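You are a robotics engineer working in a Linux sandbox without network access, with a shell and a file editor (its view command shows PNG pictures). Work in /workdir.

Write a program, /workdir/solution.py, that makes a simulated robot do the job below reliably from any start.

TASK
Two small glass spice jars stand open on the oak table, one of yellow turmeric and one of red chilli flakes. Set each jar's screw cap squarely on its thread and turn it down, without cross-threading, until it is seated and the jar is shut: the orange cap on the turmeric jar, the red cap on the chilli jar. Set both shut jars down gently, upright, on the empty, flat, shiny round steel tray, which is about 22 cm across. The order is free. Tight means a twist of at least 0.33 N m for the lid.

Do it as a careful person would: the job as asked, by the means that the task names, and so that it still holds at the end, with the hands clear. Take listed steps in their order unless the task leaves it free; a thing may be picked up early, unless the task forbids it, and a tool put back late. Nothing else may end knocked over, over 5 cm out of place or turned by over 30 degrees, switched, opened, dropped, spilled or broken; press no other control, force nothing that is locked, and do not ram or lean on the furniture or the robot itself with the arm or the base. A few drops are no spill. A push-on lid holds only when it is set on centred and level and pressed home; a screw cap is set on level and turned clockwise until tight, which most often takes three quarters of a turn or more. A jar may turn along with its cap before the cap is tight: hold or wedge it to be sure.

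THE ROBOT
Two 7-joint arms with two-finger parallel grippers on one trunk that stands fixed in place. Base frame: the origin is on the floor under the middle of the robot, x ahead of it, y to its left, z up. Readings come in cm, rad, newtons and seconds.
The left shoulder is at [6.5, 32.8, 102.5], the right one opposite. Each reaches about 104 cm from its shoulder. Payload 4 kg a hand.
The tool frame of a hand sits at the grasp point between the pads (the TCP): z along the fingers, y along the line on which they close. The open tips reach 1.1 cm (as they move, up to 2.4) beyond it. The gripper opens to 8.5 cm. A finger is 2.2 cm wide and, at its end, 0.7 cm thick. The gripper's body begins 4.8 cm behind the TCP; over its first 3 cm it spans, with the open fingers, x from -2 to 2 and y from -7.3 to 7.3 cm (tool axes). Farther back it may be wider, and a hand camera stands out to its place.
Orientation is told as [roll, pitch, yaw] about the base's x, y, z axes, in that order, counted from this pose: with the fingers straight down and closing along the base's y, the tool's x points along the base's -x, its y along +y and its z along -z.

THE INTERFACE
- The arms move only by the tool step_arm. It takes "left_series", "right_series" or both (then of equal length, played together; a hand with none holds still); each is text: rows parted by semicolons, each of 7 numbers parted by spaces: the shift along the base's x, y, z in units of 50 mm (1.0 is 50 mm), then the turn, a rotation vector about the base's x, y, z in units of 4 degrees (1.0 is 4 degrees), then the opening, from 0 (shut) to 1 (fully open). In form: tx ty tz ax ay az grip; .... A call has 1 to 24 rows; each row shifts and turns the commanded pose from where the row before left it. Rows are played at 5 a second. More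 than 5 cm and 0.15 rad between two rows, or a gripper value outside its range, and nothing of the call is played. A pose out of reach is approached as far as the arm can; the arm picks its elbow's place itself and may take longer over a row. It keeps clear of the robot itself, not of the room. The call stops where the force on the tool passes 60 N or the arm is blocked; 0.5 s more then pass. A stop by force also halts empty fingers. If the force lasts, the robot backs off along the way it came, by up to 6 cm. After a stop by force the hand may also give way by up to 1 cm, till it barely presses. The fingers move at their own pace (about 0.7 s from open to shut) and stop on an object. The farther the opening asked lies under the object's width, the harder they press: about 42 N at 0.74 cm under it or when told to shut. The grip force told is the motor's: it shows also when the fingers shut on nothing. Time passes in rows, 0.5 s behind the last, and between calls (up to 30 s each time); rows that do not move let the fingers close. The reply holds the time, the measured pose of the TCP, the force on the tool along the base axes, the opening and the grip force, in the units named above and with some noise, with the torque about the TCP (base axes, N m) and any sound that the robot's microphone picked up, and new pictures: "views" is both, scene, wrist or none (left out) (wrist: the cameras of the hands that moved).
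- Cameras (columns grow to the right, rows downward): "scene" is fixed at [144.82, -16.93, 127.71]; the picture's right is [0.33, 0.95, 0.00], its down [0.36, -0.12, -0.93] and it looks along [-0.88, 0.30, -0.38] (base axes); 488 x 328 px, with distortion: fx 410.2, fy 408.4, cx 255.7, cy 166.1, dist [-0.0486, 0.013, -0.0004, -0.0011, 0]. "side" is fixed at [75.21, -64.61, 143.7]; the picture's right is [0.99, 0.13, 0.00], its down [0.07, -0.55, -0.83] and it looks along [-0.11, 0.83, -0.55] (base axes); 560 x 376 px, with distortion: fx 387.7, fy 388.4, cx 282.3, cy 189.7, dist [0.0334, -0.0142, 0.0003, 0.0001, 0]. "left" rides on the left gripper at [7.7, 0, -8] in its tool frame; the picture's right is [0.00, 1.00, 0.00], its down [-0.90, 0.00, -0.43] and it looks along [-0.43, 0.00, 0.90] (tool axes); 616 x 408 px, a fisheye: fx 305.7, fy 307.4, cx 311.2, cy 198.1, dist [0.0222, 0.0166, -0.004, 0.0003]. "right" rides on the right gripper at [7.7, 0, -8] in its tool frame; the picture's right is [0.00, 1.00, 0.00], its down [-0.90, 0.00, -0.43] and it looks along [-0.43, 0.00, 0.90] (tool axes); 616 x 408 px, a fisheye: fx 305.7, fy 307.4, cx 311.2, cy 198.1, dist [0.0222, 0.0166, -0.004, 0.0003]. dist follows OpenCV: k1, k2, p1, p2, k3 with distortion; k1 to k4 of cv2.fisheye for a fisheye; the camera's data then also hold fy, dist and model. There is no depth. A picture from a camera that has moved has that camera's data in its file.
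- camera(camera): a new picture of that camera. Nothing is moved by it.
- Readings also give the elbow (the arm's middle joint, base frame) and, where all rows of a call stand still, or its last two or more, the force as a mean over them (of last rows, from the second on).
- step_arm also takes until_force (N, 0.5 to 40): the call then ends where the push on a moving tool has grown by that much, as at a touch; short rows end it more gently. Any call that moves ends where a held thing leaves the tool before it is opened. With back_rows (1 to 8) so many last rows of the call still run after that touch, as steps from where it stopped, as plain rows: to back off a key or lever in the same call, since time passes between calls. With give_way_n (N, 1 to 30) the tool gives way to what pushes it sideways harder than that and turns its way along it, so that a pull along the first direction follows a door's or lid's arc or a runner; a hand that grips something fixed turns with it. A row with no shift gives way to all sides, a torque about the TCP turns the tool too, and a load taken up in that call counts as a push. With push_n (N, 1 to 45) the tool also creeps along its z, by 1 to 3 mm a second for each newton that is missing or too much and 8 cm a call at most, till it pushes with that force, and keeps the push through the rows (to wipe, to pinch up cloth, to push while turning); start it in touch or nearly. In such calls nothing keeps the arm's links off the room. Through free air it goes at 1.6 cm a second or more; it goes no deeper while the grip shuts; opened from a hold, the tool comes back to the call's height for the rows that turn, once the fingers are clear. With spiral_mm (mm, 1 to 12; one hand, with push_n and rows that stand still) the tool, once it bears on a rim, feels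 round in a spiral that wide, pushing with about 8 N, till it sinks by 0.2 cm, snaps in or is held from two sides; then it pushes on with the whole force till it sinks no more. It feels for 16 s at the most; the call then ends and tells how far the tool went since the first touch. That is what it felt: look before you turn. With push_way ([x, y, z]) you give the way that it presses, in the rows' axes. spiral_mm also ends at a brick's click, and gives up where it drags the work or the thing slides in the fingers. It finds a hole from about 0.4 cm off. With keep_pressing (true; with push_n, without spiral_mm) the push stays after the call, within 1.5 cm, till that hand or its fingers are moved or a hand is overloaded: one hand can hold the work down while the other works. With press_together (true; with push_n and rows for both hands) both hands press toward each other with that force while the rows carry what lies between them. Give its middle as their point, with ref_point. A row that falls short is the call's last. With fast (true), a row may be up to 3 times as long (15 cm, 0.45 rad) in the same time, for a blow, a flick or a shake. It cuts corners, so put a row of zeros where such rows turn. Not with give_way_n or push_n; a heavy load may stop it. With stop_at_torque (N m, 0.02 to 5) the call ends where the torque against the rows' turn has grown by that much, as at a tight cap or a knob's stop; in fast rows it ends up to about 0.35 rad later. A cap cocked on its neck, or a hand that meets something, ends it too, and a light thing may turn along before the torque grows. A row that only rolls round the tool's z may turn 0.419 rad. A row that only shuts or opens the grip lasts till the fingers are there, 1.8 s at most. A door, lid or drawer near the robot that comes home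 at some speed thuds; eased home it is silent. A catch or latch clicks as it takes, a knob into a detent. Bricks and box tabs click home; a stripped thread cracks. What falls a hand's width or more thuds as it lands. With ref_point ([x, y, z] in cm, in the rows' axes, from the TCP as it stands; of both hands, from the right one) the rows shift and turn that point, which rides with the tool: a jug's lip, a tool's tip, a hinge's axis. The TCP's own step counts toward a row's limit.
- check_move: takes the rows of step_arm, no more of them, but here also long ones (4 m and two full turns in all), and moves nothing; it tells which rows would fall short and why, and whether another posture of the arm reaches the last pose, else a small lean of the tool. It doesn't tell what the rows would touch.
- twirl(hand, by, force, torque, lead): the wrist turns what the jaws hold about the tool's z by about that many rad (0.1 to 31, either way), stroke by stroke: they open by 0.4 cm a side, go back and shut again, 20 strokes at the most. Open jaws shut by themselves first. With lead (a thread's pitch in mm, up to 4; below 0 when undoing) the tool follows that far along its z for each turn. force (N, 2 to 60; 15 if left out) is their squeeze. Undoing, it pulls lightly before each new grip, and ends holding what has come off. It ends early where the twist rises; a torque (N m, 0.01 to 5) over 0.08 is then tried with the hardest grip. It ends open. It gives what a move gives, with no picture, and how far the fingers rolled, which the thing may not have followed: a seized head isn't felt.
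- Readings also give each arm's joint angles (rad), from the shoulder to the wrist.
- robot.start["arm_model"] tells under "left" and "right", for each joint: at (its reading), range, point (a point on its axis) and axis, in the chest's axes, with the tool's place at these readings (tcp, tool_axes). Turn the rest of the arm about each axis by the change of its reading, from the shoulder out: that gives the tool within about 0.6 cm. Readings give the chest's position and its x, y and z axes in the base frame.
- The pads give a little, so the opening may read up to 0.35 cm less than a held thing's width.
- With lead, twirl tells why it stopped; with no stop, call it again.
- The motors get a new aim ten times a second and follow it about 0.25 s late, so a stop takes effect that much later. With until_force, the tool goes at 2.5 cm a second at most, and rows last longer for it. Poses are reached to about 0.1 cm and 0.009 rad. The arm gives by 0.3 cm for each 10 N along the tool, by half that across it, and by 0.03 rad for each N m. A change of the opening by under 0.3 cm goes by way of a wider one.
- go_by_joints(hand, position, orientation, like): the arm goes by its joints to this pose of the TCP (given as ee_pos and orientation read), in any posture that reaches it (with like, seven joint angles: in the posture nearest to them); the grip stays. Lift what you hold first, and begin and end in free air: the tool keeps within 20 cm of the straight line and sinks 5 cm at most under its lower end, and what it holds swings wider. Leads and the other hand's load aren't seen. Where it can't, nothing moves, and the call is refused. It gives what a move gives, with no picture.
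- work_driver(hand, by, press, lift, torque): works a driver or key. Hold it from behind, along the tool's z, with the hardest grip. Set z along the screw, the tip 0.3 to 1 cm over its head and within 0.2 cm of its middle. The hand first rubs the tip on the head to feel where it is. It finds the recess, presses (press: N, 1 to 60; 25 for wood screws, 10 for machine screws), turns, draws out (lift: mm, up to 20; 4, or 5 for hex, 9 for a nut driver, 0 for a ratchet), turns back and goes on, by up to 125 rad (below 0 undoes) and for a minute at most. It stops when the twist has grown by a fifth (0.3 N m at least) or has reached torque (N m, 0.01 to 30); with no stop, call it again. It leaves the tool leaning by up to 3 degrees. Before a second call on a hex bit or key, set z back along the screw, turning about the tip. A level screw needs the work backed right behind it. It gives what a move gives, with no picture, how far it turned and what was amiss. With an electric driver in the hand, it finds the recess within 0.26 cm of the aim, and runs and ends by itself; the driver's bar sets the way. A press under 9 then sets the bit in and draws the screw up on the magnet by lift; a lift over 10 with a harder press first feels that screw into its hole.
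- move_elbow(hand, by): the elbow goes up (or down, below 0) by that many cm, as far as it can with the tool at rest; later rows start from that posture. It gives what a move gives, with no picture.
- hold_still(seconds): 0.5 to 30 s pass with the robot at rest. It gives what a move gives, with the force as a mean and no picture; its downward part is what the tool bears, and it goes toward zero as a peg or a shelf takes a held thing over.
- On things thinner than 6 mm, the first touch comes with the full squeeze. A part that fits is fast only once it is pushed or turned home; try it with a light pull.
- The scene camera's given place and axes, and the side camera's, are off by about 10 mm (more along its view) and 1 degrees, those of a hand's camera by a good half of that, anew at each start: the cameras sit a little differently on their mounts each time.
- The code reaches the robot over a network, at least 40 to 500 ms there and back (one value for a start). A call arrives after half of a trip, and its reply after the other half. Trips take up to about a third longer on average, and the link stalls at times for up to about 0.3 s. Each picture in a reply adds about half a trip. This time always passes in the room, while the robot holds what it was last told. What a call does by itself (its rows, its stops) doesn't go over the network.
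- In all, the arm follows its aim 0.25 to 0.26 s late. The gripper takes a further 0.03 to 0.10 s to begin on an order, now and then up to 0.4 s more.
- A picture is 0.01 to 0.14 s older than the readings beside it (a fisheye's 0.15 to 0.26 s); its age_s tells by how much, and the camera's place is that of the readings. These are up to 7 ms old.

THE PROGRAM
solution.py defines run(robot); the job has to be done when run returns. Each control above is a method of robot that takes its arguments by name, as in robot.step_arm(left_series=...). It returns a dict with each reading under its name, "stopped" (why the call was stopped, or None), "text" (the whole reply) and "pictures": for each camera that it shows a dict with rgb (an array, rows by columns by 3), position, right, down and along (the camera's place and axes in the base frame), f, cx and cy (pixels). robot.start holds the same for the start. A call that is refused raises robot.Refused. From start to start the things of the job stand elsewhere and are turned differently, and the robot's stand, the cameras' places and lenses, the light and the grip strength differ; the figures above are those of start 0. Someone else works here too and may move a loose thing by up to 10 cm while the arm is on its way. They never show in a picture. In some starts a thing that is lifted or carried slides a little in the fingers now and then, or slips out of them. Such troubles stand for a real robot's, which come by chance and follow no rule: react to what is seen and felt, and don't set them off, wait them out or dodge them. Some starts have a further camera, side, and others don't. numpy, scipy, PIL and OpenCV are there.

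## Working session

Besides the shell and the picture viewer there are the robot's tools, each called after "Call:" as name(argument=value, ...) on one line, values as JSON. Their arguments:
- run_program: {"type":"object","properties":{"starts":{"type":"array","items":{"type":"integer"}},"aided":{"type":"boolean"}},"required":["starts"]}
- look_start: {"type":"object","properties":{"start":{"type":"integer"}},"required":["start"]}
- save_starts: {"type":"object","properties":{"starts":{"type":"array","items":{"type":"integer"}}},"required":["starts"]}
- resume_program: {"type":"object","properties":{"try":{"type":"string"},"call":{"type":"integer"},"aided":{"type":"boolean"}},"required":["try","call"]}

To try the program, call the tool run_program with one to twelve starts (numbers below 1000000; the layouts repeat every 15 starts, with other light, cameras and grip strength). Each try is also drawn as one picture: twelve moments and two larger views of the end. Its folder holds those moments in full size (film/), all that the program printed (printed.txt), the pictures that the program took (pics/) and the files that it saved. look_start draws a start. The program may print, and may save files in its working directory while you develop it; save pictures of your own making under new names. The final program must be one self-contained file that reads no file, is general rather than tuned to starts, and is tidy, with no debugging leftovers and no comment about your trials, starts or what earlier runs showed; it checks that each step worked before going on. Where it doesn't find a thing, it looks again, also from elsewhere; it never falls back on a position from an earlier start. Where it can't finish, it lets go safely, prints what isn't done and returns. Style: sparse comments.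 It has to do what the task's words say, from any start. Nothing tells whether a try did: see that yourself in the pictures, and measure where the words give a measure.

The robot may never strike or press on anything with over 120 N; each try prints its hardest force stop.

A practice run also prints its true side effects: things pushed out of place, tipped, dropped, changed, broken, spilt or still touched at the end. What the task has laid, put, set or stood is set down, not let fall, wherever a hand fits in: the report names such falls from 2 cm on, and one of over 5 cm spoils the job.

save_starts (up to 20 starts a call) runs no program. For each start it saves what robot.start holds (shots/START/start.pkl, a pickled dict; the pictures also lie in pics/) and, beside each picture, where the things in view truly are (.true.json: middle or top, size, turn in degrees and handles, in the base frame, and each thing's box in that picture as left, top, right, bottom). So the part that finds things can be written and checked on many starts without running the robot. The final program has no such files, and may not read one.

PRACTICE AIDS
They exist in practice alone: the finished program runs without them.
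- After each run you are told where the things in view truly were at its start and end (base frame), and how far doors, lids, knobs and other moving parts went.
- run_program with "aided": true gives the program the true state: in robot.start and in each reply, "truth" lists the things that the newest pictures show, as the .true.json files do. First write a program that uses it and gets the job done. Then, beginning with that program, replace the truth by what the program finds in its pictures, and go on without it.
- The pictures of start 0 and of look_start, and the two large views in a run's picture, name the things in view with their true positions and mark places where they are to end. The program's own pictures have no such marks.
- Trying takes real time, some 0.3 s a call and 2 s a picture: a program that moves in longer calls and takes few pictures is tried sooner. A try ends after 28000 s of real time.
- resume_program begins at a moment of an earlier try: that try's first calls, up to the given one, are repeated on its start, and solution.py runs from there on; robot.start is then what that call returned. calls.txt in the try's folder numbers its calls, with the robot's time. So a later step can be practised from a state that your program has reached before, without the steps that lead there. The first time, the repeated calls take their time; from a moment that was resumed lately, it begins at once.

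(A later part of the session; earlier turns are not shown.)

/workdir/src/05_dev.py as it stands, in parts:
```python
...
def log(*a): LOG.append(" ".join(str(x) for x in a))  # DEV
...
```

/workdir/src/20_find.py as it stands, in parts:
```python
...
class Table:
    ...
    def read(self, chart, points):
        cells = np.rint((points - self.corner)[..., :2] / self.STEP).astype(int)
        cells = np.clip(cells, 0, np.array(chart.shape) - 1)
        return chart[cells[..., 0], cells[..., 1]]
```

```bash
cd /workdir && ls runs | tail -8; for s in 13 7; do echo "#### $s"; grep -v "^   left t\|^   right t\|turned\|search" runs/014_start$s/log.txt | cut -c1-260 | head -120; done
```

```text
011_start7
011_start8
012_start3
013_start3
014_start13
014_start2
014_start3
014_start7
#### 13
== survey cpu 0
   shot 0 left [('turmeric jar', [87.0, 27.4, 90.0], 138.0, 0), ('chilli jar', [87.7, 7.6, 90.0], -60.0, 0), ('masala box lid', [77.4, -10.4, 85.6], -97.0, 0), ('lid', [73.0, 20.0, 85.9], -90.0, 0), ('lid', [73.0, 6.0, 85.9], -90.0, 0)]
   shot 1 left [('turmeric jar', [87.0, 27.4, 90.0], 138.0, 0), ('chilli jar', [87.7, 7.6, 90.0], -60.0, 0), ('masala box lid', [77.4, -10.4, 85.6], -97.0, 0), ('lid', [73.0, 20.0, 85.9], -90.0, 0), ('lid', [73.0, 6.0, 85.9], -90.0, 0)]
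   shot 2 left [('turmeric jar', [87.0, 27.4, 90.0], 138.0, 0), ('chilli jar', [87.7, 7.6, 90.0], -60.0, 0), ('masala box lid', [77.4, -10.4, 85.6], -97.0, 0), ('lid', [73.0, 20.0, 85.9], -90.0, 0), ('lid', [73.0, 6.0, 85.9], -90.0, 0)]
   shot 3 left [('turmeric jar', [87.0, 27.4, 90.0], 138.0, 0), ('chilli jar', [87.7, 7.6, 90.0], -60.0, 0), ('masala box lid', [77.4, -10.4, 85.6], -97.0, 0), ('lid', [73.0, 20.0, 85.9], -90.0, 0), ('lid', [73.0, 6.0, 85.9], -90.0, 0)]
   shot 4 right [('turmeric jar', [87.0, 27.4, 90.0], 138.0, 0), ('chilli jar', [87.7, 7.6, 90.0], -60.0, 0), ('masala box lid', [77.4, -10.4, 85.6], -97.0, 0), ('lid', [73.0, 20.0, 85.9], -90.0, 0)]
   shot 5 right [('turmeric jar', [87.0, 27.4, 90.0], 138.0, 0), ('chilli jar', [87.7, 7.6, 90.0], -60.0, 0), ('masala box lid', [77.4, -10.4, 85.6], -97.0, 0), ('lid', [73.0, 20.0, 85.9], -90.0, 0), ('lid', [73.0, 6.0, 85.9], -90.0, 0)]
   shot 6 right [('turmeric jar', [87.0, 27.4, 90.0], 138.0, 0), ('chilli jar', [87.7, 7.6, 90.0], -60.0, 0), ('masala box lid', [77.4, -10.4, 85.6], -97.0, 0), ('lid', [73.0, 6.0, 85.9], -90.0, 0), ('lid', [73.0, 20.0, 85.9], -90.0, 0)]
   shot 7 right [('turmeric jar', [87.0, 27.4, 90.0], 138.0, 0), ('chilli jar', [87.7, 7.6, 90.0], -60.0, 0), ('masala box lid', [77.4, -10.4, 85.6], -97.0, 0), ('lid', [73.0, 20.0, 85.9], -90.0, 0), ('lid', [73.0, 6.0, 85.9], -90.0, 0)]
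calibrated 84.98991426221735 {'left': array([ 0.41, -0.73, -0.06, -0.01,  0.  ,  0.  ]), 'right': array([ 0.7 , -0.2 ,  0.11, -0.01,  0.01, -0.  ])}
found turmeric jar [87.01 27.54 84.99]
found chilli jar [87.73  7.77 84.99]
found orange cap [73.11 20.2  84.99]
found red cap [73.08  6.16 84.99]
found tray [ 77.54 -10.26  84.99]
== take_cap red cap cpu 10
   shot 8 left [('turmeric jar', [87.0, 27.4, 90.0], 138.0, 0), ('chilli jar', [87.7, 7.6, 90.0], -60.0, 0), ('masala box lid', [77.4, -10.4, 85.6], -97.0, 0), ('lid', [73.0, 6.0, 85.9], -90.0, 0), ('lid', [73.0, 20.0, 85.9], -90.0, 0)]
relocate red cap [73.1   6.12 84.99] change [ 0.02 -0.04  0.  ] fit 0.90
== bring_cap_near red cap cpu 10
touched at 0.27
plans [('turmeric jar', (49, 'left', array([86.51, 27.57, 89.99, -3.65, 70.  ]), array([69.88, 35.6 , 89.99,  2.63, 70.  ]), array([70.04, 35.25, 89.99, 47.14, 70.  ]))), ('chilli jar', (30, 'right', array([87.29,  7.54, 89.99, 26.84, 70.  ]), array([70.03, 31
== take_jar chilli jar cpu 10
   shot 9 right [('turmeric jar', [87.0, 27.4, 90.0], 138.0, 0), ('chilli jar', [87.7, 7.6, 90.0], -60.0, 0), ('masala box lid', [77.4, -10.4, 85.6], -97.0, 0), ('lid', [68.4, 7.6, 85.9], -90.0, 0), ('lid', [73.0, 20.0, 85.9], -90.0, 0)]
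relocate chilli jar [87.58  7.43 84.99] change [-0.15 -0.34  0.  ] fit 0.56
   shot 10 right [('turmeric jar', [87.0, 27.4, 90.0], 138.0, 0), ('chilli jar', [87.7, 7.6, 90.0], -60.0, 0), ('masala box lid', [77.4, -10.4, 85.6], -97.0, 0), ('lid', [68.4, 7.6, 85.9], -90.0, 0), ('lid', [73.0, 20.0, 85.9], -90.0, 0)]
relocate chilli jar [87.62  7.42 84.99] change [ 0.03 -0.01  0.  ] fit 0.57
== carry chilli jar cpu 10
touched at 0.37
== find_mouth chilli jar cpu 10
   shot 11 left [('turmeric jar', [87.0, 27.4, 90.0], 138.0, 0), ('chilli jar', [70.6, 32.0, 90.0], -42.0, 0), ('masala box lid', [77.4, -10.4, 85.6], -97.0, 0), ('lid', [73.0, 20.0, 85.9], -90.0, 0), ('lid', [68.4, 7.6, 85.9], -90.0, 0)]
   shot 12 right [('turmeric jar', [87.0, 27.4, 90.0], 138.0, 0), ('chilli jar', [70.6, 32.0, 90.0], -42.0, 0), ('masala box lid', [77.4, -10.4, 85.6], -97.0, 0), ('lid', [73.0, 20.0, 85.9], -90.0, 0), ('lid', [68.4, 7.6, 85.9], -90.0, 0)]
mouth [70.74 32.2  84.99] change [0.3  0.41 0.  ] fit 0.66
== take_cap red cap cpu 10
   shot 13 left [('turmeric jar', [87.0, 27.4, 90.0], 138.0, 0), ('chilli jar', [70.6, 32.0, 90.0], -42.0, 0), ('masala box lid', [77.4, -10.4, 85.6], -97.0, 0), ('lid', [68.4, 7.6, 85.9], -90.0, 0), ('lid', [73.0, 20.0, 85.9], -90.0, 0)]
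relocate red cap [68.57  7.83 84.99] change [0.22 0.12 0.  ] fit 0.91
== put_cap_on red cap cpu 10
   shot 14 left [('turmeric jar', [87.0, 27.4, 90.0], 138.0, 0), ('chilli jar', [70.6, 32.0, 90.0], -42.0, 0), ('masala box lid', [77.4, -10.4, 85.6], -97.0, 0), ('lid', [68.4, 7.7, 85.9], -90.0, 0), ('lid', [73.0, 20.0, 85.9], -90.0, 0)]
SETBACK the left hand has no clear way
touched at 0.09
== survey cpu 11
   shot 15 left [('turmeric jar', [87.0, 27.4, 90.0], 138.0, 0), ('chilli jar', [70.6, 31.9, 90.0], -42.0, 0), ('masala box lid', [77.4, -10.4, 85.6], -97.0, 0), ('lid', [73.0, 20.0, 85.9], -90.0, 0), ('lid', [68.8, 11.6, 85.9], -90.0, 0)]
   shot 16 left [('turmeric jar', [87.0, 27.4, 90.0], 138.0, 0), ('chilli jar', [70.6, 31.9, 90.0], -42.0, 0), ('masala box lid', [77.4, -10.4, 85.6], -97.0, 0), ('lid', [68.8, 11.6, 85.9], -90.0, 0), ('lid', [73.0, 20.0, 85.9], -90.0, 0)]
   shot 17 left [('turmeric jar', [87.0, 27.4, 90.0], 138.0, 0), ('chilli jar', [70.6, 31.9, 90.0], -42.0, 0), ('masala box lid', [77.4, -10.4, 85.6], -97.0, 0), ('lid', [73.0, 20.0, 85.9], -90.0, 0), ('lid', [68.8, 11.6, 85.9], -90.0, 0)]
   shot 18 left [('turmeric jar', [87.0, 27.4, 90.0], 138.0, 0), ('chilli jar', [70.6, 31.9, 90.0], -42.0, 0), ('masala box lid', [77.4, -10.4, 85.6], -97.0, 0), ('lid', [73.0, 20.0, 85.9], -90.0, 0), ('lid', [68.8, 11.6, 85.9], -90.0, 0)]
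   shot 19 right [('turmeric jar', [87.0, 27.4, 90.0], 138.0, 0), ('chilli jar', [70.6, 31.9, 90.0], -42.0, 0), ('masala box lid', [77.4, -10.4, 85.6], -97.0, 0), ('lid', [73.0, 20.0, 85.9], -90.0, 0), ('lid', [68.8, 11.6, 85.9], -90.0, 0)]
   shot 20 right [('turmeric jar', [87.0, 27.4, 90.0], 138.0, 0), ('chilli jar', [70.6, 31.9, 90.0], -42.0, 0), ('masala box lid', [77.4, -10.4, 85.6], -97.0, 0), ('lid', [73.0, 20.0, 85.9], -90.0, 0), ('lid', [68.8, 11.6, 85.9], -90.0, 0)]
   shot 21 right [('turmeric jar', [87.0, 27.4, 90.0], 138.0, 0), ('chilli jar', [70.6, 31.9, 90.0], -42.0, 0), ('masala box lid', [77.4, -10.4, 85.6], -97.0, 0), ('lid', [73.0, 20.0, 85.9], -90.0, 0), ('lid', [68.8, 11.6, 85.9], -90.0, 0)]
   shot 22 right [('turmeric jar', [87.0, 27.4, 90.0], 138.0, 0), ('chilli jar', [70.6, 31.9, 90.0], -42.0, 0), ('masala box lid', [77.4, -10.4, 85.6], -97.0, 0), ('lid', [73.0, 20.0, 85.9], -90.0, 0), ('lid', [68.8, 11.6, 85.9], -90.0, 0)]
found turmeric jar [87.   27.52 84.99]
found chilli jar [70.65 32.06 84.99]
found orange cap [73.12 20.19 84.99]
found red cap [68.88 11.78 84.99]
found tray [ 77.55 -10.25  84.99]
plans [('turmeric jar', None), ('chilli jar', (16, 'right', array([70.3 , 31.7 , 89.99, 45.51, 70.  ]), array([70.03, 33.26, 89.99, 46.3 , 70.  ]), array([70.03, 33.26, 89.99, 46.3 , 70.  ])))]
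== take_jar chilli jar cpu 14
   shot 23 right [('turmeric jar', [87.0, 27.4, 90.0], 138.0, 0), ('chilli jar', [70.6, 31.9, 90.0], -42.0, 0), ('masala box lid', [77.4, -10.4, 85.6], -97.0, 0), ('lid', [73.0, 20.0, 85.9], -90.0, 0), ('lid', [68.8, 11.6, 85.9], -90.0, 0)]
relocate chilli jar [70.55 31.79 84.99] change [-0.1  -0.27  0.  ] fit 0.59
   shot 24 right [('turmeric jar', [87.0, 27.4, 90.0], 138.0, 0), ('chilli jar', [70.6, 31.9, 90.0], -42.0, 0), ('masala box lid', [77.4, -10.4, 85.6], -97.0, 0), ('lid', [73.0, 20.0, 85.9], -90.0, 0), ('lid', [68.8, 11.6, 85.9], -90.0, 0)]
relocate chilli jar [70.62 31.79 84.99] change [0.06 0.   0.  ] fit 0.57
== carry chilli jar cpu 15
touched at 0.22
== find_mouth chilli jar cpu 15
   shot 25 left [('turmeric jar', [87.0, 27.4, 90.0], 138.0, 0), ('chilli jar', [70.4, 33.6, 90.0], -41.0, 0), ('masala box lid', [77.4, -10.4, 85.6], -97.0, 0), ('lid', [73.0, 20.0, 85.9], -90.0, 0), ('lid', [68.8, 11.6, 85.9], -90.0, 0)]
   shot 26 right [('turmeric jar', [87.0, 27.4, 90.0], 138.0, 0), ('chilli jar', [70.4, 33.6, 90.0], -41.0, 0), ('masala box lid', [77.4, -10.4, 85.6], -97.0, 0), ('lid', [73.0, 20.0, 85.9], -90.0, 0), ('lid', [68.8, 11.6, 85.9], -90.0, 0)]
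mouth [70.57 33.82 84.99] change [0.25 0.37 0.  ] fit 0.66
== take_cap red cap cpu 15
   shot 27 left [('turmeric jar', [87.0, 27.4, 90.0], 138.0, 0), ('chilli jar', [70.4, 33.6, 90.0], -41.0, 0), ('masala box lid', [77.4, -10.4, 85.6], -97.0, 0), ('lid', [68.8, 11.6, 85.9], -90.0, 0), ('lid', [73.0, 20.0, 85.9], -90.0, 0)]
relocate red cap [68.91 11.67 84.99] change [ 0.03 -0.11  0.  ] fit 0.91
== put_cap_on red cap cpu 15
   shot 28 left [('turmeric jar', [87.0, 27.4, 90.0], 138.0, 0), ('chilli jar', [70.4, 33.6, 90.0], -41.0, 0), ('masala box lid', [77.4, -10.4, 85.6], -97.0, 0), ('lid', [69.1, 11.7, 85.9], -90.0, 0), ('lid', [73.0, 20.0, 85.9], -90.0, 0)]
SETBACK the left hand has no clear way
touched at -0.05
== survey cpu 15
   shot 29 left [('turmeric jar', [87.0, 27.4, 90.0], 138.0, 0), ('chilli jar', [70.4, 33.6, 90.0], -41.0, 0), ('masala box lid', [77.4, -10.4, 85.6], -97.0, 0), ('lid', [73.0, 20.0, 85.9], -90.0, 0), ('lid', [69.2, 11.6, 85.9], -90.0, 0)]
   shot 30 left [('turmeric jar', [87.0, 27.4, 90.0], 138.0, 0), ('chilli jar', [70.4, 33.6, 90.0], -41.0, 0), ('masala box lid', [77.4, -10.4, 85.6], -97.0, 0), ('lid', [69.2, 11.6, 85.9], -90.0, 0), ('lid', [73.0, 20.0, 85.9], -90.0, 0)]
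   shot 31 left [('turmeric jar', [87.0, 27.4, 90.0], 138.0, 0), ('chilli jar', [70.4, 33.6, 90.0], -41.0, 0), ('masala box lid', [77.4, -10.4, 85.6], -97.0, 0), ('lid', [73.0, 20.0, 85.9], -90.0, 0), ('lid', [69.2, 11.6, 85.9], -90.0, 0)]
   shot 32 left [('turmeric jar', [87.0, 27.4, 90.0], 138.0, 0), ('chilli jar', [70.4, 33.6, 90.0], -41.0, 0), ('masala box lid', [77.4, -10.4, 85.6], -97.0, 0), ('lid', [73.0, 20.0, 85.9], -90.0, 0), ('lid', [69.2, 11.6, 85.9], -90.0, 0)]
   shot 33 right [('turmeric jar', [87.0, 27.4, 90.0], 138.0, 0), ('chilli jar', [70.4, 33.6, 90.0], -41.0, 0), ('masala box lid', [77.4, -10.4, 85.6], -97.0, 0), ('lid', [73.0, 20.0, 85.9], -90.0, 0), ('lid', [69.2, 11.6, 85.9], -90.0, 0)]
   shot 34 right [('turmeric jar', [87.0, 27.4, 90.0], 138.0, 0), ('chilli jar', [70.4, 33.6, 90.0], -41.0, 0), ('masala box lid', [77.4, -10.4, 85.6], -97.0, 0), ('lid', [73.0, 20.0, 85.9], -90.0, 0), ('lid', [69.2, 11.6, 85.9], -90.0, 0)]
   shot 35 right [('turmeric jar', [87.0, 27.4, 90.0], 138.0, 0), ('chilli jar', [70.4, 33.6, 90.0], -41.0, 0), ('masala box lid', [77.4, -10.4, 85.6], -97.0, 0), ('lid', [73.0, 20.0, 85.9], -90.0, 0), ('lid', [69.2, 11.6, 85.9], -90.0, 0)]
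   shot 36 right [('turmeric jar', [87.0, 27.4, 90.0], 138.0, 0), ('chilli jar', [70.4, 33.6, 90.0], -41.0, 0), ('masala box lid', [77.4, -10.4, 85.6], -97.0, 0), ('lid', [73.0, 20.0, 85.9], -90.0, 0), ('lid', [69.2, 11.6, 85.9], -90.0, 0)]
found turmeric jar [86.98 27.53 84.99]
found chilli jar [70.47 33.67 84.99]
found orange cap [73.12 20.2  84.99]
found red cap [69.28 11.84 84.99]
found tray [ 77.55 -10.24  84.99]
plans [('turmeric jar', None), ('chilli jar', (16, 'right', array([70.13, 33.31, 89.99, 46.29, 70.  ]), array([70.04, 35.25, 89.99, 47.14, 70.  ]), array([70.04, 35.25, 89.99, 47.14, 70.  ])))]
== take_jar chilli jar cpu 19
   shot 37 right [('turmeric jar', [87.0, 27.4, 90.0], 138.0, 0), ('chilli jar', [70.4, 33.6, 90.0], -41.0, 0), ('masala box lid', [77.4, -10.4, 85.6], -97.0, 0), ('lid', [73.0, 20.0, 85.9], -90.0, 0), ('lid', [69.2, 11.6, 85.9], -90.0, 0)]
relocate chilli jar [70.4  33.37 84.99] change [-0.07 -0.31  0.  ] fit 0.59
   shot 38 right [('turmeric jar', [87.0, 27.4, 90.0], 138.0, 0), ('chilli jar', [70.4, 33.6, 90.0], -41.0, 0), ('masala box lid', [77.4, -10.4, 85.6], -97.0, 0), ('lid', [73.0, 20.0, 85.9], -90.0, 0), ('lid', [69.2, 11.6, 85.9], -90.0, 0)]
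relocate chilli jar [70.42 33.35 84.99] change [ 0.02 -0.02  0.  ] fit 0.58
== carry chilli jar cpu 19
touched at 0.18
== find_mouth chilli jar cpu 19
   shot 39 left [('turmeric jar', [87.0, 27.4, 90.0], 138.0, 0), ('chilli jar', [70.5, 35.8, 90.1], -39.0, 0), ('masala box lid', [77.4, -10.4, 85.6], -97.0, 0), ('lid', [73.0, 20.0, 85.9], -90.0, 0), ('lid', [69.2, 11.6, 85.9], -90.0, 0)]
   shot 40 right [('turmeric jar', [87.0, 27.4, 90.0], 138.0, 0), ('chilli jar', [70.5, 35.8, 90.1], -39.0, 0), ('masala box lid', [77.4, -10.4, 85.6], -97.0, 0), ('lid', [73.0, 20.0, 85.9], -90.0, 0), ('lid', [69.2, 11.6, 85.9], -90.0, 0)]
mouth [70.67 36.03 84.99] change [0.2  0.44 0.  ] fit 0.65
== take_cap red cap cpu 19
   shot 41 left [('turmeric jar', [87.0, 27.4, 90.0], 138.0, 0), ('chilli jar', [70.5, 35.8, 90.1], -39.0, 0), ('masala box lid', [77.4, -10.4, 85.6], -97.0, 0), ('lid', [69.2, 11.6, 85.9], -90.0, 0), ('lid', [73.0, 20.0, 85.9], -90.0, 0)]
relocate red cap [69.35 11.88 84.99] change [0.07 0.04 0.  ] fit 0.91
== put_cap_on red cap cpu 19
   shot 42 left [('turmeric jar', [87.0, 27.4, 90.0], 138.0, 0), ('chilli jar', [70.5, 35.8, 90.1], -39.0, 0), ('masala box lid', [77.4, -10.4, 85.6], -97.0, 0), ('lid', [69.2, 11.7, 85.9], -90.0, 0), ('lid', [73.0, 20.0, 85.9], -90.0, 0)]
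SETBACK the left hand has no clear way
touched at -0.10
== survey cpu 20
   shot 43 left [('turmeric jar', [87.0, 27.4, 90.0], 138.0, 0), ('chilli jar', [70.5, 35.8, 90.0], -39.0, 0), ('masala box lid', [77.4, -10.4, 85.6], -97.0, 0), ('lid', [73.0, 20.0, 85.9], -90.0, 0), ('lid', [69.4, 14.5, 85.9], -90.0, 0)]
   shot 44 left [('turmeric jar', [87.0, 27.4, 90.0], 138.0, 0), ('chilli jar', [70.5, 35.8, 90.0], -39.0, 0), ('masala box lid', [77.4, -10.4, 85.6], -97.0, 0), ('lid', [69.4, 14.5, 85.9], -90.0, 0), ('lid', [73.0, 20.0, 85.9], -90.0, 0)]
   shot 45 left [('turmeric jar', [87.0, 27.4, 90.0], 138.0, 0), ('chilli jar', [70.5, 35.8, 90.0], -39.0, 0), ('masala box lid', [77.4, -10.4, 85.6], -97.0, 0), ('lid', [69.4, 14.5, 85.9], -90.0, 0), ('lid', [73.0, 20.0, 85.9], -90.0, 0)]
   shot 46 left [('turmeric jar', [87.0, 27.4, 90.0], 138.0, 0), ('chilli jar', [70.5, 35.8, 90.0], -39.0, 0), ('masala box lid', [77.4, -10.4, 85.6], -97.0, 0), ('lid', [73.0, 20.0, 85.9], -90.0, 0), ('lid', [69.4, 14.5, 85.9], -90.0, 0)]
   shot 47 right [('turmeric jar', [87.0, 27.4, 90.0], 138.0, 0), ('chilli jar', [70.5, 35.8, 90.0], -39.0, 0), ('masala box lid', [77.4, -10.4, 85.6], -97.0, 0), ('lid', [73.0, 20.0, 85.9], -90.0, 0), ('lid', [69.4, 14.5, 85.9], -90.0, 0)]
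   shot 48 right [('turmeric jar', [87.0, 27.4, 90.0], 138.0, 0), ('chilli jar', [70.5, 35.8, 90.0], -39.0, 0), ('masala box lid', [77.4, -10.4, 85.6], -97.0, 0), ('lid', [73.0, 20.0, 85.9], -90.0, 0), ('lid', [69.4, 14.5, 85.9], -90.0, 0)]
   shot 49 right [('turmeric jar', [87.0, 27.4, 90.0], 138.0, 0), ('chilli jar', [70.5, 35.8, 90.0], -39.0, 0), ('masala box lid', [77.4, -10.4, 85.6], -97.0, 0), ('lid', [73.0, 20.0, 85.9], -90.0, 0), ('lid', [69.4, 14.5, 85.9], -90.0, 0)]
< truncated lines 123-135 >
... [77.9, 23.4, 90.0], -58.0, 0), ('masala box lid', [66.3, -31.3, 85.6], 77.0, 0), ('lid', [68.0, 15.0, 85.9], -90.0, 0), ('lid', [68.0, 1.0, 85.9], -90.0, 0)]
   shot 4 right [('turmeric jar', [62.0, 23.9, 90.0], 30.0, 0), ('chilli jar', [77.9, 23.4, 90.0], -58.0, 0), ('masala box lid', [66.3, -31.3, 85.6], 77.0, 0), ('lid', [68.0, 15.0, 85.9], -90.0, 0)]
   shot 5 right [('turmeric jar', [62.0, 23.9, 90.0], 30.0, 0), ('chilli jar', [77.9, 23.4, 90.0], -58.0, 0), ('masala box lid', [66.3, -31.3, 85.6], 77.0, 0), ('lid', [68.0, 1.0, 85.9], -90.0, 0), ('lid', [68.0, 15.0, 85.9], -90.0, 0)]
   shot 6 right [('turmeric jar', [62.0, 23.9, 90.0], 30.0, 0), ('chilli jar', [77.9, 23.4, 90.0], -58.0, 0), ('masala box lid', [66.3, -31.3, 85.6], 77.0, 0), ('lid', [68.0, 1.0, 85.9], -90.0, 0), ('lid', [68.0, 15.0, 85.9], -90.0, 0)]
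   shot 7 right [('turmeric jar', [62.0, 23.9, 90.0], 30.0, 0), ('chilli jar', [77.9, 23.4, 90.0], -58.0, 0), ('masala box lid', [66.3, -31.3, 85.6], 77.0, 0), ('lid', [68.0, 1.0, 85.9], -90.0, 0), ('lid', [68.0, 15.0, 85.9], -90.0, 0)]
calibrated 85.1109249586579 {'left': array([ 0.12,  0.13, -0.76,  0.01, -0.01, -0.  ]), 'right': array([ 0.27, -0.01, -0.6 ,  0.  ,  0.01,  0.01])}
found turmeric jar [62.02 23.61 85.11]
found chilli jar [77.67 23.14 85.11]
found orange cap [67.94 14.82 85.11]
found red cap [67.92  0.87 85.11]
found tray [ 66.19 -31.32  85.11]
== take_cap red cap cpu 10
   shot 8 left [('turmeric jar', [62.0, 23.9, 90.0], 30.0, 0), ('chilli jar', [77.9, 23.4, 90.0], -58.0, 0), ('masala box lid', [66.3, -31.3, 85.6], 77.0, 0), ('lid', [68.0, 1.0, 85.9], -90.0, 0), ('lid', [68.0, 15.0, 85.9], -90.0, 0)]
relocate red cap [67.97  0.74 85.11] change [ 0.05 -0.13  0.  ] fit 0.91
== bring_cap_near red cap cpu 10
touched at 0.16
plans [('turmeric jar', (30, 'right', array([61.67, 23.25, 90.11, 45.58, 70.  ]), array([63.46, 27.51, 90.11, 46.75, 70.  ]), array([63.46, 27.51, 90.11, 46.75, 70.  ]))), ('chilli jar', (66, 'left', array([ 77.28,  23.45,  90.11, -38.02,  70.  ]), array([63.3
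== take_jar turmeric jar cpu 15
   shot 9 right [('turmeric jar', [62.0, 23.9, 90.0], 30.0, 0), ('chilli jar', [77.9, 23.4, 90.0], -58.0, 0), ('masala box lid', [66.3, -31.3, 85.6], 77.0, 0), ('lid', [68.0, 15.0, 85.9], -90.0, 0), ('lid', [63.8, 2.0, 85.9], -90.0, 0)]
relocate turmeric jar [61.74 23.54 85.11] change [-0.28 -0.06  0.  ] fit 0.59
   shot 10 right [('turmeric jar', [62.0, 23.9, 90.0], 30.0, 0), ('chilli jar', [77.9, 23.4, 90.0], -58.0, 0), ('masala box lid', [66.3, -31.3, 85.6], 77.0, 0), ('lid', [68.0, 15.0, 85.9], -90.0, 0), ('lid', [63.8, 2.0, 85.9], -90.0, 0)]
relocate turmeric jar [61.77 23.52 85.11] change [ 0.02 -0.02  0.  ] fit 0.50
== carry turmeric jar cpu 15
touched at 0.06
== find_mouth turmeric jar cpu 15
   shot 11 left [('turmeric jar', [64.0, 28.2, 90.0], 32.0, 0), ('chilli jar', [77.9, 23.4, 90.0], -58.0, 0), ('masala box lid', [66.3, -31.3, 85.6], 77.0, 0), ('lid', [68.0, 15.0, 85.9], -90.0, 0), ('lid', [63.8, 2.0, 85.9], -90.0, 0)]
   shot 12 right [('turmeric jar', [64.0, 28.2, 90.0], 32.0, 0), ('chilli jar', [77.9, 23.4, 90.0], -58.0, 0), ('masala box lid', [66.3, -31.3, 85.6], 77.0, 0), ('lid', [68.0, 15.0, 85.9], -90.0, 0), ('lid', [63.8, 2.0, 85.9], -90.0, 0)]
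mouth [63.97 27.9  85.11] change [0.21 0.01 0.  ] fit 0.65
== take_cap orange cap cpu 15
   shot 13 left [('turmeric jar', [64.0, 28.2, 90.0], 32.0, 0), ('chilli jar', [77.9, 23.4, 90.0], -58.0, 0), ('masala box lid', [66.3, -31.3, 85.6], 77.0, 0), ('lid', [68.0, 15.0, 85.9], -90.0, 0), ('lid', [63.8, 2.0, 85.9], -90.0, 0)]
relocate orange cap [67.96 14.71 85.11] change [ 0.01 -0.11  0.  ] fit 0.88
== put_cap_on orange cap cpu 15
   shot 14 left [('turmeric jar', [64.0, 28.2, 90.0], 32.0, 0), ('chilli jar', [77.9, 23.4, 90.0], -58.0, 0), ('masala box lid', [66.3, -31.3, 85.6], 77.0, 0), ('lid', [67.8, 15.0, 85.9], -90.0, 0), ('lid', [63.8, 2.0, 85.9], -90.0, 0)]
   shot 15 left [('turmeric jar', [64.0, 28.2, 90.0], 32.0, 0), ('chilli jar', [77.9, 23.4, 90.0], -58.0, 0), ('masala box lid', [66.3, -31.3, 85.6], 77.0, 0), ('lid', [63.8, 27.9, 96.7], 34.0, 0), ('lid', [63.8, 2.0, 85.9], -90.0, 0)]
   shot 16 right [('turmeric jar', [64.0, 28.2, 90.0], 32.0, 0), ('chilli jar', [77.9, 23.4, 90.0], -58.0, 0), ('masala box lid', [66.3, -31.3, 85.6], 77.0, 0), ('lid', [63.8, 27.9, 96.7], 34.0, 0), ('lid', [63.8, 2.0, 85.9], -90.0, 0)]
cap height 1.09
cap height after spiral -0.06
   shot 17 left [('turmeric jar', [64.0, 28.3, 90.0], 32.0, 0), ('chilli jar', [77.9, 23.4, 90.0], -58.0, 0), ('masala box lid', [66.3, -31.3, 85.6], 77.0, 0), ('lid', [64.0, 28.3, 94.8], 34.0, 0), ('lid', [63.8, 2.0, 85.9], -90.0, 0)]
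   shot 18 right [('turmeric jar', [64.0, 28.3, 90.0], 32.0, 0), ('chilli jar', [77.9, 23.4, 90.0], -58.0, 0), ('masala box lid', [66.3, -31.3, 85.6], 77.0, 0), ('lid', [64.0, 28.3, 94.8], 34.0, 0), ('lid', [63.8, 2.0, 85.9], -90.0, 0)]
== tighten turmeric jar cpu 15
   shot 19 right [('turmeric jar', [64.1, 28.2, 90.0], 32.0, 0), ('chilli jar', [77.9, 23.4, 90.0], -58.0, 0), ('masala box lid', [66.3, -31.3, 85.6], 77.0, 0), ('lid', [64.1, 28.3, 94.5], 131.0, 0), ('lid', [63.8, 2.0, 85.9], -90.0, 0)]
== serve turmeric jar cpu 15
   shot 20 left [('turmeric jar', [64.0, 28.3, 90.0], 32.0, 0), ('chilli jar', [77.9, 23.4, 90.0], -58.0, 0), ('masala box lid', [66.3, -31.3, 85.6], 77.0, 0), ('lid', [64.0, 28.3, 94.5], 131.0, 0), ('lid', [63.8, 2.0, 85.9], -90.0, 0)]
relocate tray [ 66.22 -31.73  85.11] change [ 0.03 -0.41  0.  ] fit 0.46
   shot 21 left [('turmeric jar', [69.5, -36.6, 92.9], -18.0, 0), ('chilli jar', [77.9, 23.4, 90.0], -58.0, 0), ('masala box lid', [66.3, -31.3, 85.6], 77.0, 0), ('lid', [69.5, -36.6, 97.3], 82.0, 0), ('lid', [63.8, 2.0, 85.9], -90.0, 0)]
   shot 22 right [('turmeric jar', [69.5, -36.6, 92.9], -18.0, 0), ('chilli jar', [77.9, 23.4, 90.0], -58.0, 0), ('masala box lid', [66.3, -31.3, 85.6], 77.0, 0), ('lid', [69.5, -36.6, 97.3], 82.0, 0), ('lid', [63.8, 2.0, 85.9], -90.0, 0)]
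relocate tray [ 66.42 -31.87  85.11] change [ 0.2  -0.14  0.  ] fit 0.46
touched at 0.29
   shot 23 right [('turmeric jar', [69.5, -36.5, 90.2], -18.0, 0), ('chilli jar', [77.9, 23.4, 90.0], -58.0, 0), ('masala box lid', [66.3, -31.3, 85.6], 77.0, 0), ('lid', [69.5, -36.5, 94.7], 82.0, 0), ('lid', [63.8, 2.0, 85.9], -90.0, 0)]
   shot 24 left [('turmeric jar', [69.5, -36.5, 90.2], -18.0, 0), ('chilli jar', [77.9, 23.4, 90.0], -58.0, 0), ('masala box lid', [66.3, -31.3, 85.6], 77.0, 0), ('lid', [69.5, -36.5, 94.7], 82.0, 0), ('lid', [63.8, 2.0, 85.9], -90.0, 0)]
relocate turmeric jar [ 69.48 -36.61  85.11] change [ 0.48 -0.14  0.  ] fit 0.22
SETBACK the turmeric jar is not where it was
== survey cpu 15
   shot 25 left [('turmeric jar', [69.5, -36.5, 90.2], -18.0, 0), ('chilli jar', [77.9, 23.4, 90.0], -58.0, 0), ('masala box lid', [66.3, -31.3, 85.6], 77.0, 0), ('lid', [69.5, -36.5, 94.7], 82.0, 0), ('lid', [63.8, 2.0, 85.9], -90.0, 0)]
   shot 26 left [('turmeric jar', [69.5, -36.5, 90.2], -18.0, 0), ('chilli jar', [77.9, 23.4, 90.0], -58.0, 0), ('masala box lid', [66.3, -31.3, 85.6], 77.0, 0), ('lid', [69.5, -36.5, 94.7], 82.0, 0), ('lid', [63.8, 2.0, 85.9], -90.0, 0)]
   shot 27 left [('turmeric jar', [69.5, -36.5, 90.2], -18.0, 0), ('chilli jar', [77.9, 23.4, 90.0], -58.0, 0), ('masala box lid', [66.3, -31.3, 85.6], 77.0, 0), ('lid', [69.5, -36.5, 94.7], 82.0, 0), ('lid', [63.8, 2.0, 85.9], -90.0, 0)]
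   shot 28 left [('turmeric jar', [69.5, -36.5, 90.2], -18.0, 0), ('chilli jar', [77.9, 23.4, 90.0], -58.0, 0), ('masala box lid', [66.3, -31.3, 85.6], 77.0, 0), ('lid', [69.5, -36.5, 94.7], 82.0, 0), ('lid', [63.8, 2.0, 85.9], -90.0, 0)]
   shot 29 right [('turmeric jar', [69.5, -36.5, 90.2], -18.0, 0), ('chilli jar', [77.9, 23.4, 90.0], -58.0, 0), ('masala box lid', [66.3, -31.3, 85.6], 77.0, 0), ('lid', [69.5, -36.5, 94.7], 82.0, 0)]
   shot 30 right [('turmeric jar', [69.5, -36.5, 90.2], -18.0, 0), ('chilli jar', [77.9, 23.4, 90.0], -58.0, 0), ('masala box lid', [66.3, -31.3, 85.6], 77.0, 0), ('lid', [69.5, -36.5, 94.7], 82.0, 0), ('lid', [63.8, 2.0, 85.9], -90.0, 0)]
   shot 31 right [('turmeric jar', [69.5, -36.5, 90.2], -18.0, 0), ('chilli jar', [77.9, 23.4, 90.0], -58.0, 0), ('masala box lid', [66.3, -31.3, 85.6], 77.0, 0), ('lid', [69.5, -36.5, 94.7], 82.0, 0), ('lid', [63.8, 2.0, 85.9], -90.0, 0)]
   shot 32 right [('turmeric jar', [69.5, -36.5, 90.2], -18.0, 0), ('chilli jar', [77.9, 23.4, 90.0], -58.0, 0), ('masala box lid', [66.3, -31.3, 85.6], 77.0, 0), ('lid', [69.5, -36.5, 94.7], 82.0, 0), ('lid', [63.8, 2.0, 85.9], -90.0, 0)]
found turmeric jar [ 69.29 -36.39  85.11]
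found chilli jar [77.67 23.13 85.11]
found red cap [63.75  1.85 85.11]
found tray [ 66.18 -31.36  85.11]
plans [('chilli jar', (24, 'right', array([77.28, 22.82, 90.11, 38.34, 70.  ]), array([63.43, 19.54, 90.11, 42.76, 70.  ]), array([63.43, 19.54, 90.11, 42.76, 70.  ])))]
== take_jar chilli jar cpu 21
   shot 33 right [('turmeric jar', [69.5, -36.5, 90.2], -18.0, 0), ('chilli jar', [77.9, 23.4, 90.0], -58.0, 0), ('masala box lid', [66.3, -31.3, 85.6], 77.0, 0), ('lid', [63.8, 2.0, 85.9], -90.0, 0)]
relocate chilli jar [77.65 23.08 85.11] change [-0.02 -0.04  0.  ] fit 0.58
   shot 34 right [('turmeric jar', [69.5, -36.5, 90.2], -18.0, 0), ('chilli jar', [77.9, 23.4, 90.0], -58.0, 0), ('masala box lid', [66.3, -31.3, 85.6], 77.0, 0), ('lid', [63.8, 2.0, 85.9], -90.0, 0)]
relocate chilli jar [77.68 23.14 85.11] change [0.03 0.05 0.  ] fit 0.56
== carry chilli jar cpu 21
touched at -0.25
== find_mouth chilli jar cpu 21
   shot 35 left [('turmeric jar', [69.5, -36.5, 90.2], -18.0, 0), ('chilli jar', [64.3, 20.2, 90.0], -55.0, 0), ('masala box lid', [66.3, -31.3, 85.6], 77.0, 0), ('lid', [63.8, 2.0, 85.9], -90.0, 0)]
   shot 36 right [('turmeric jar', [69.5, -36.5, 90.2], -18.0, 0), ('chilli jar', [64.3, 20.2, 90.0], -55.0, 0), ('masala box lid', [66.3, -31.3, 85.6], 77.0, 0), ('lid', [63.8, 2.0, 85.9], -90.0, 0)]
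mouth [64.21 19.91 85.11] change [0.23 0.07 0.  ] fit 0.70
== take_cap red cap cpu 21
   shot 37 left [('turmeric jar', [69.5, -36.5, 90.2], -18.0, 0), ('chilli jar', [64.3, 20.2, 90.0], -55.0, 0), ('masala box lid', [66.3, -31.3, 85.6], 77.0, 0), ('lid', [63.8, 2.0, 85.9], -90.0, 0), ('lid', [69.5, -36.5, 94.7], 82.0, 0)]
relocate red cap [63.81  1.72 85.11] change [ 0.06 -0.13  0.  ] fit 0.91
== put_cap_on red cap cpu 21
   shot 38 left [('turmeric jar', [69.5, -36.5, 90.2], -18.0, 0), ('chilli jar', [64.3, 20.2, 90.0], -55.0, 0), ('masala box lid', [66.3, -31.3, 85.6], 77.0, 0), ('lid', [63.4, 1.6, 85.9], -91.0, 0), ('lid', [69.5, -36.5, 94.7], 82.0, 0)]
SETBACK the left hand has no clear way
touched at -0.12
== survey cpu 21
   shot 39 left [('turmeric jar', [69.5, -36.5, 90.2], -18.0, 0), ('chilli jar', [64.3, 20.2, 90.0], -55.0, 0), ('masala box lid', [66.3, -31.3, 85.6], 77.0, 0), ('lid', [69.5, -36.5, 94.7], 82.0, 0), ('lid', [63.6, 1.7, 85.9], -91.0, 0)]
   shot 40 left [('turmeric jar', [69.5, -36.5, 90.2], -18.0, 0), ('chilli jar', [64.3, 20.2, 90.0], -55.0, 0), ('masala box lid', [66.3, -31.3, 85.6], 77.0, 0), ('lid', [69.5, -36.5, 94.7], 82.0, 0), ('lid', [63.6, 1.7, 85.9], -91.0, 0)]
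   shot 41 left [('turmeric jar', [69.5, -36.5, 90.2], -18.0, 0), ('chilli jar', [64.3, 20.2, 90.0], -55.0, 0), ('masala box lid', [66.3, -31.3, 85.6], 77.0, 0), ('lid', [69.5, -36.5, 94.7], 82.0, 0), ('lid', [63.6, 1.7, 85.9], -91.0, 0)]
   shot 42 left [('turmeric jar', [69.5, -36.5, 90.2], -18.0, 0), ('chilli jar', [64.3, 20.2, 90.0], -55.0, 0), ('masala box lid', [66.3, -31.3, 85.6], 77.0, 0), ('lid', [69.5, -36.5, 94.7], 82.0, 0), ('lid', [63.6, 1.7, 85.9], -91.0, 0)]
   shot 43 right [('turmeric jar', [69.5, -36.5, 90.2], -18.0, 0), ('chilli jar', [64.3, 20.2, 90.0], -55.0, 0), ('masala box lid', [66.3, -31.3, 85.6], 77.0, 0), ('lid', [69.5, -36.5, 94.7], 82.0, 0)]
   shot 44 right [('turmeric jar', [69.5, -36.5, 90.2], -18.0, 0), ('chilli jar', [64.3, 20.2, 90.0], -55.0, 0), ('masala box lid', [66.3, -31.3, 85.6], 77.0, 0), ('lid', [69.5, -36.5, 94.7], 82.0, 0), ('lid', [63.6, 1.7, 85.9], -91.0, 0)]
   shot 45 right [('turmeric jar', [69.5, -36.5, 90.2], -18.0, 0), ('chilli jar', [64.3, 20.2, 90.0], -55.0, 0), ('masala box lid', [66.3, -31.3, 85.6], 77.0, 0), ('lid', [69.5, -36.5, 94.7], 82.0, 0), ('lid', [63.6, 1.7, 85.9], -91.0, 0)]
   shot 46 right [('turmeric jar', [69.5, -36.5, 90.2], -18.0, 0), ('chilli jar', [64.3, 20.2, 90.0], -55.0, 0), ('masala box lid', [66.3, -31.3, 85.6], 77.0, 0), ('lid', [69.5, -36.5, 94.7], 82.0, 0), ('lid', [63.6, 1.7, 85.9], -91.0, 0)]
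found turmeric jar [ 69.27 -36.39  85.11]
found chilli jar [64.2  19.88 85.11]
found red cap [63.56  1.58 85.11]
found tray [ 66.18 -31.34  85.11]
plans [('chilli jar', (17, 'right', array([63.84, 19.54, 90.11, 42.56, 70.  ]), array([63.84, 19.54, 90.11, 42.56, 70.  ]), array([63.84, 19.54, 90.11, 42.56, 70.  ])))]
== take_jar chilli jar cpu 27
   shot 47 right [('turmeric jar', [69.5, -36.5, 90.2], -18.0, 0), ('chilli jar', [64.3, 20.2, 90.0], -55.0, 0), ('masala box lid', [66.3, -31.3, 85.6], 77.0, 0), ('lid', [63.6, 1.7, 85.9], -91.0, 0)]
relocate chilli jar [64.02 19.85 85.11] change [-0.18 -0.03  0.  ] fit 0.55
   shot 48 right [('turmeric jar', [69.5, -36.5, 90.2], -18.0, 0), ('chilli jar', [64.3, 20.2, 90.0], -55.0, 0), ('masala box lid', [66.3, -31.3, 85.6], 77.0, 0), ('lid', [63.6, 1.7, 85.9], -91.0, 0)]
relocate chilli jar [64.02 19.84 85.11] change [ 0.   -0.01  0.  ] fit 0.51
== find_mouth chilli jar cpu 27
   shot 49 left [('turmeric jar', [69.5, -36.5, 90.2], -18.0, 0), ('chilli jar', [64.3, 20.1, 90.0], -55.0, 0), ('masala box lid', [66.3, -31.3, 85.6], 77.0, 0), ('lid', [63.6, 1.7, 85.9], -91.0, 0)]
   shot 50 right [('turmeric jar', [69.5, -36.5, 90.2], -18.0, 0), ('chilli jar', [64.3, 20.1, 90.0], -55.0, 0), ('masala box lid', [66.3, -31.3, 85.6], 77.0, 0), ('lid', [63.6, 1.7, 85.9], -91.0, 0)]
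mouth [64.26 19.86 85.11] change [0.24 0.02 0.  ] fit 0.65
== take_cap red cap cpu 27
   shot 51 left [('turmeric jar', [69.5, -36.5, 90.2], -18.0, 0), ('chilli jar', [64.3, 20.1, 90.0], -55.0, 0), ('masala box lid', [66.3, -31.3, 85.6], 77.0, 0), ('lid', [63.6, 1.7, 85.9], -91.0, 0), ('lid', [69.5, -36.5, 94.7], 82.0, 0)]
relocate red cap [63.58  1.44 85.11] change [ 0.02 -0.14  0.  ] fit 0.91
== put_cap_on red cap cpu 27
   shot 52 left [('turmeric jar', [69.5, -36.5, 90.2], -18.0, 0), ('chilli jar', [64.3, 20.1, 90.0], -55.0, 0), ('masala box lid', [66.3, -31.3, 85.6], 77.0, 0), ('lid', [63.5, 1.5, 85.9], -91.0, 0), ('lid', [69.5, -36.5, 94.7], 82.0, 0)]
SETBACK the left hand has no clear way
touched at 0.41
== survey cpu 27
   shot 53 left [('turmeric jar', [69.5, -36.5, 90.2], -18.0, 0), ('chilli jar', [64.3, 20.1, 90.0], -55.0, 0), ('masala box lid', [66.3, -31.3, 85.6], 77.0, 0), ('lid', [69.5, -36.5, 94.7], 82.0, 0), ('lid', [63.5, 1.6, 85.9], -91.0, 0)]
```

```bash
cd /workdir && cat > dev/lv.py <<'EOF'
# compact log viewer: lv.py RUN [from-line to-line] ; arm lines only with -a
import sys,re
arms='-a' in sys.argv; args=[a for a in sys.argv[1:] if a[0]!='-']
L=open(f'/workdir/runs/{args[0]}/log.txt').read().split('\n')
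lo,hi=(int(args[1]),int(args[2])) if len(args)>2 else (0,len(L))
last=set()
for i,l in enumerate(L):
    if l.startswith('   shot'):
        m=re.match(r"   shot (\d+) (\w+) (.*)",l); t={str(x).replace("'",'').replace('masala box lid','tray').replace(' jar','') for x in eval(m[3])}
        new=t-last; last|=t
        if not new or not lo<=i<hi: continue
        l=f'  shot {m[1]} {m[2][0]} '+' '.join(sorted(new))
    if not lo<=i<hi: continue
    if re.match(r'   (left|right) t ',l):
        if not arms: continue
        l=re.sub(r' q \[.*?\]','',l) if '-q' not in sys.argv else l
    elif l.startswith(('turned','   search')) and not arms: continue
    print(i,re.sub(r' +',' ',l.replace('array',''))[:230])
EOF
grep -n SETBACK runs/014_start13/log.txt; n=$(grep -n SETBACK runs/014_start13/log.txt | head -1 | cut -d: -f1); python3 dev/lv.py 014_start13 $((n-16)) $((n+2)) -a;  n=$(grep -n "SETBACK the left" runs/014_start7/log.txt | head -1 | cut -d: -f1); python3 dev/lv.py 014_start7 $((n-16)) $((n+2)) -a; n=$(grep -n "SETBACK the right" runs/014_start13/log.txt | head -1 | cut -d: -f1); python3 dev/lv.py 014_start13 $((n-12)) $((n+2)) -a
```

```text
92:SETBACK the left hand has no clear way
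180:SETBACK the left hand has no clear way
268:SETBACK the left hand has no clear way
323:SETBACK the right hand has no clear way
369:SETBACK the right hand has no clear way
414:SETBACK the right hand has no clear way
461:SETBACK the right hand has no clear way
508:SETBACK the right hand has no clear way
76 == find_mouth chilli jar cpu 10
77  left t 107.9 [ 67.72 28.85 107.66 45.52 22.92] F [ 0. -0.3 -0.4] T [-0.02 -0.01 -0.01] w 5.99 0.0 
78  shot 11 l (chilli, [70.6, 32.0, 90.0], -42.0, 0)
80 mouth [70.74 32.2 84.99] change [0.3 0.41 0. ] fit 0.66
81 == take_cap red cap cpu 10
82  left t 113.0 [ 68.46 8.01 93.23 -21.92 0.11] F [ 0.2 0.4 -1.1] T [0. 0.01 0.01] w 5.99 0.0 
84 relocate red cap [68.57 7.83 84.99] change [0.22 0.12 0. ] fit 0.91
85  left t 114.8 [ 68.43 7.69 87.54 -21.92 0.11] F [0.3 0.3 0.2] T [ 0.02 0.02 -0.02] w 5.99 0.0 
86  left t 116.4 [ 68.43 7.69 87.56 -21.92 0.23] F [-0.5 0.6 0.1] T [ 0.03 0. -0.01] w 3.89 39.6 
87 == put_cap_on red cap cpu 10
88  shot 14 l (lid, [68.4, 7.7, 85.9], -90.0, 0)
89  left t 117.6 [ 68.44 7.61 89.25 -21.92 0.23] F [-0.1 1. 0.1] T [-0.03 -0.02 -0.02] w 3.89 39.7 
90  left t 118.8 [ 68.98 11.69 89.49 -21.92 -0.29] F [ 0.3 -0.4 0.2] T [ 0. -0.03 0. ] w 3.89 39.7 
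91 SETBACK the left hand has no clear way
92  left t 121.5 [ 68.8 11.55 87.58 -21.98 -0.11] F [-0.4 0.2 -0.3] T [0. 0.03 0.02] w 3.89 39.1 stopped in row 10 (left hand): the force on the tool changed by as much as was asked; the commanded pose now lies on the row's line, as 
93 touched at 0.09
274  right t 313.2 [63.5 19.46 89.92 42.74 69.9 ] F [0.3 0. 0.7] T [ 0.06 0.01 -0.03] w 4.25 41.8 
275 == find_mouth chilli jar cpu 21
276  left t 316.4 [ 61.07 17.11 107.68 42.58 22.98] F [ 0. -0.4 0.2] T [0. 0. 0.] w 5.97 0.1 
277  shot 35 l (chilli, [64.3, 20.2, 90.0], -55.0, 0)
279 mouth [64.21 19.91 85.11] change [0.23 0.07 0. ] fit 0.70
280 == take_cap red cap cpu 21
281  left t 322.3 [ 64.04 1.93 93.58 -43.18 0. ] F [ 0.4 -0.5 -0.2] T [0.02 0. 0. ] w 5.97 0.1 
283 relocate red cap [63.81 1.72 85.11] change [ 0.06 -0.13 0. ] fit 0.91
284  left t 324.5 [ 63.49 1.6 87.47 -43.18 0. ] F [-0.1 0. 0.3] T [-0.01 -0.01 -0.01] w 5.97 0.2 
285  left t 326.2 [ 63.48 1.6 87.46 -43.18 0. ] F [-0.8 0.3 0.5] T [-0.01 -0.01 -0.01] w 3.84 41.8 
286 == put_cap_on red cap cpu 21
287  shot 38 l (lid, [63.4, 1.6, 85.9], -91.0, 0)
288  left t 327.9 [ 63.53 1.7 89.39 -43.18 0. ] F [ 0. -0.3 -0.2] T [-0.01 -0.05 0. ] w 3.84 41.7 
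289 SETBACK the left hand has no clear way
290  left t 330.8 [ 63.67 1.67 87.49 -43.18 0. ] F [-0.8 -0.3 -0.4] T [0.02 0. 0.01] w 3.84 41.8 stopped in row 10 (left hand): the force on the tool changed by as much as was asked; the commanded pose now lies on the row's line, as f
291 touched at -0.12
311  search red cap [103.63 -10.71 84.99] 0.26
312 found red cap [69.44 14.72 84.99]
313  search tray [ 77.54 -10.24 84.99] 0.71
314  search tray [51.38 18.08 84.99] 0.1
315  search tray [51.39 57.1 84.99] 0.14
316  search tray [ 51.12 -19.91 84.99] 0.1
317 found tray [ 77.54 -10.24 84.99]
318 plans [('turmeric jar', (52, 'left', ([86.57, 27.48, 89.99, 6.35, 70. ]), ([ 65.92, 7.81, 89.99, -22.69, 70. ]), ([65.97, 7.34, 89.99, 34.35, 70. ]))), ('chilli jar', (20, 'right', ([70.2 , 35.54, 89.99, 47.19, 70. ]), ([70.04, 35
319 == take_jar chilli jar cpu 24
320  right t 371.3 [ 64.33 -33.45 111.46 -0.12 69.67] F [-0.4 0.6 -1.4] T [ 0. -0.01 0.02] w 8.5 0.0 
321  right t 372.4 [ 64.32 -33.45 111.49 -0.12 69.67] F [-0.3 -0.2 0.5] T [ 0.01 -0.01 0.01] w 8.5 0.1 
322 SETBACK the right hand has no clear way
323 == survey cpu 24
324  left t 373.4 [ 55.56 32.63 117.94 -0.28 41.6 ] F [-0.5 0.4 -0.1] T [ 0.01 0. -0.01] w 5.98 0.1 
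```

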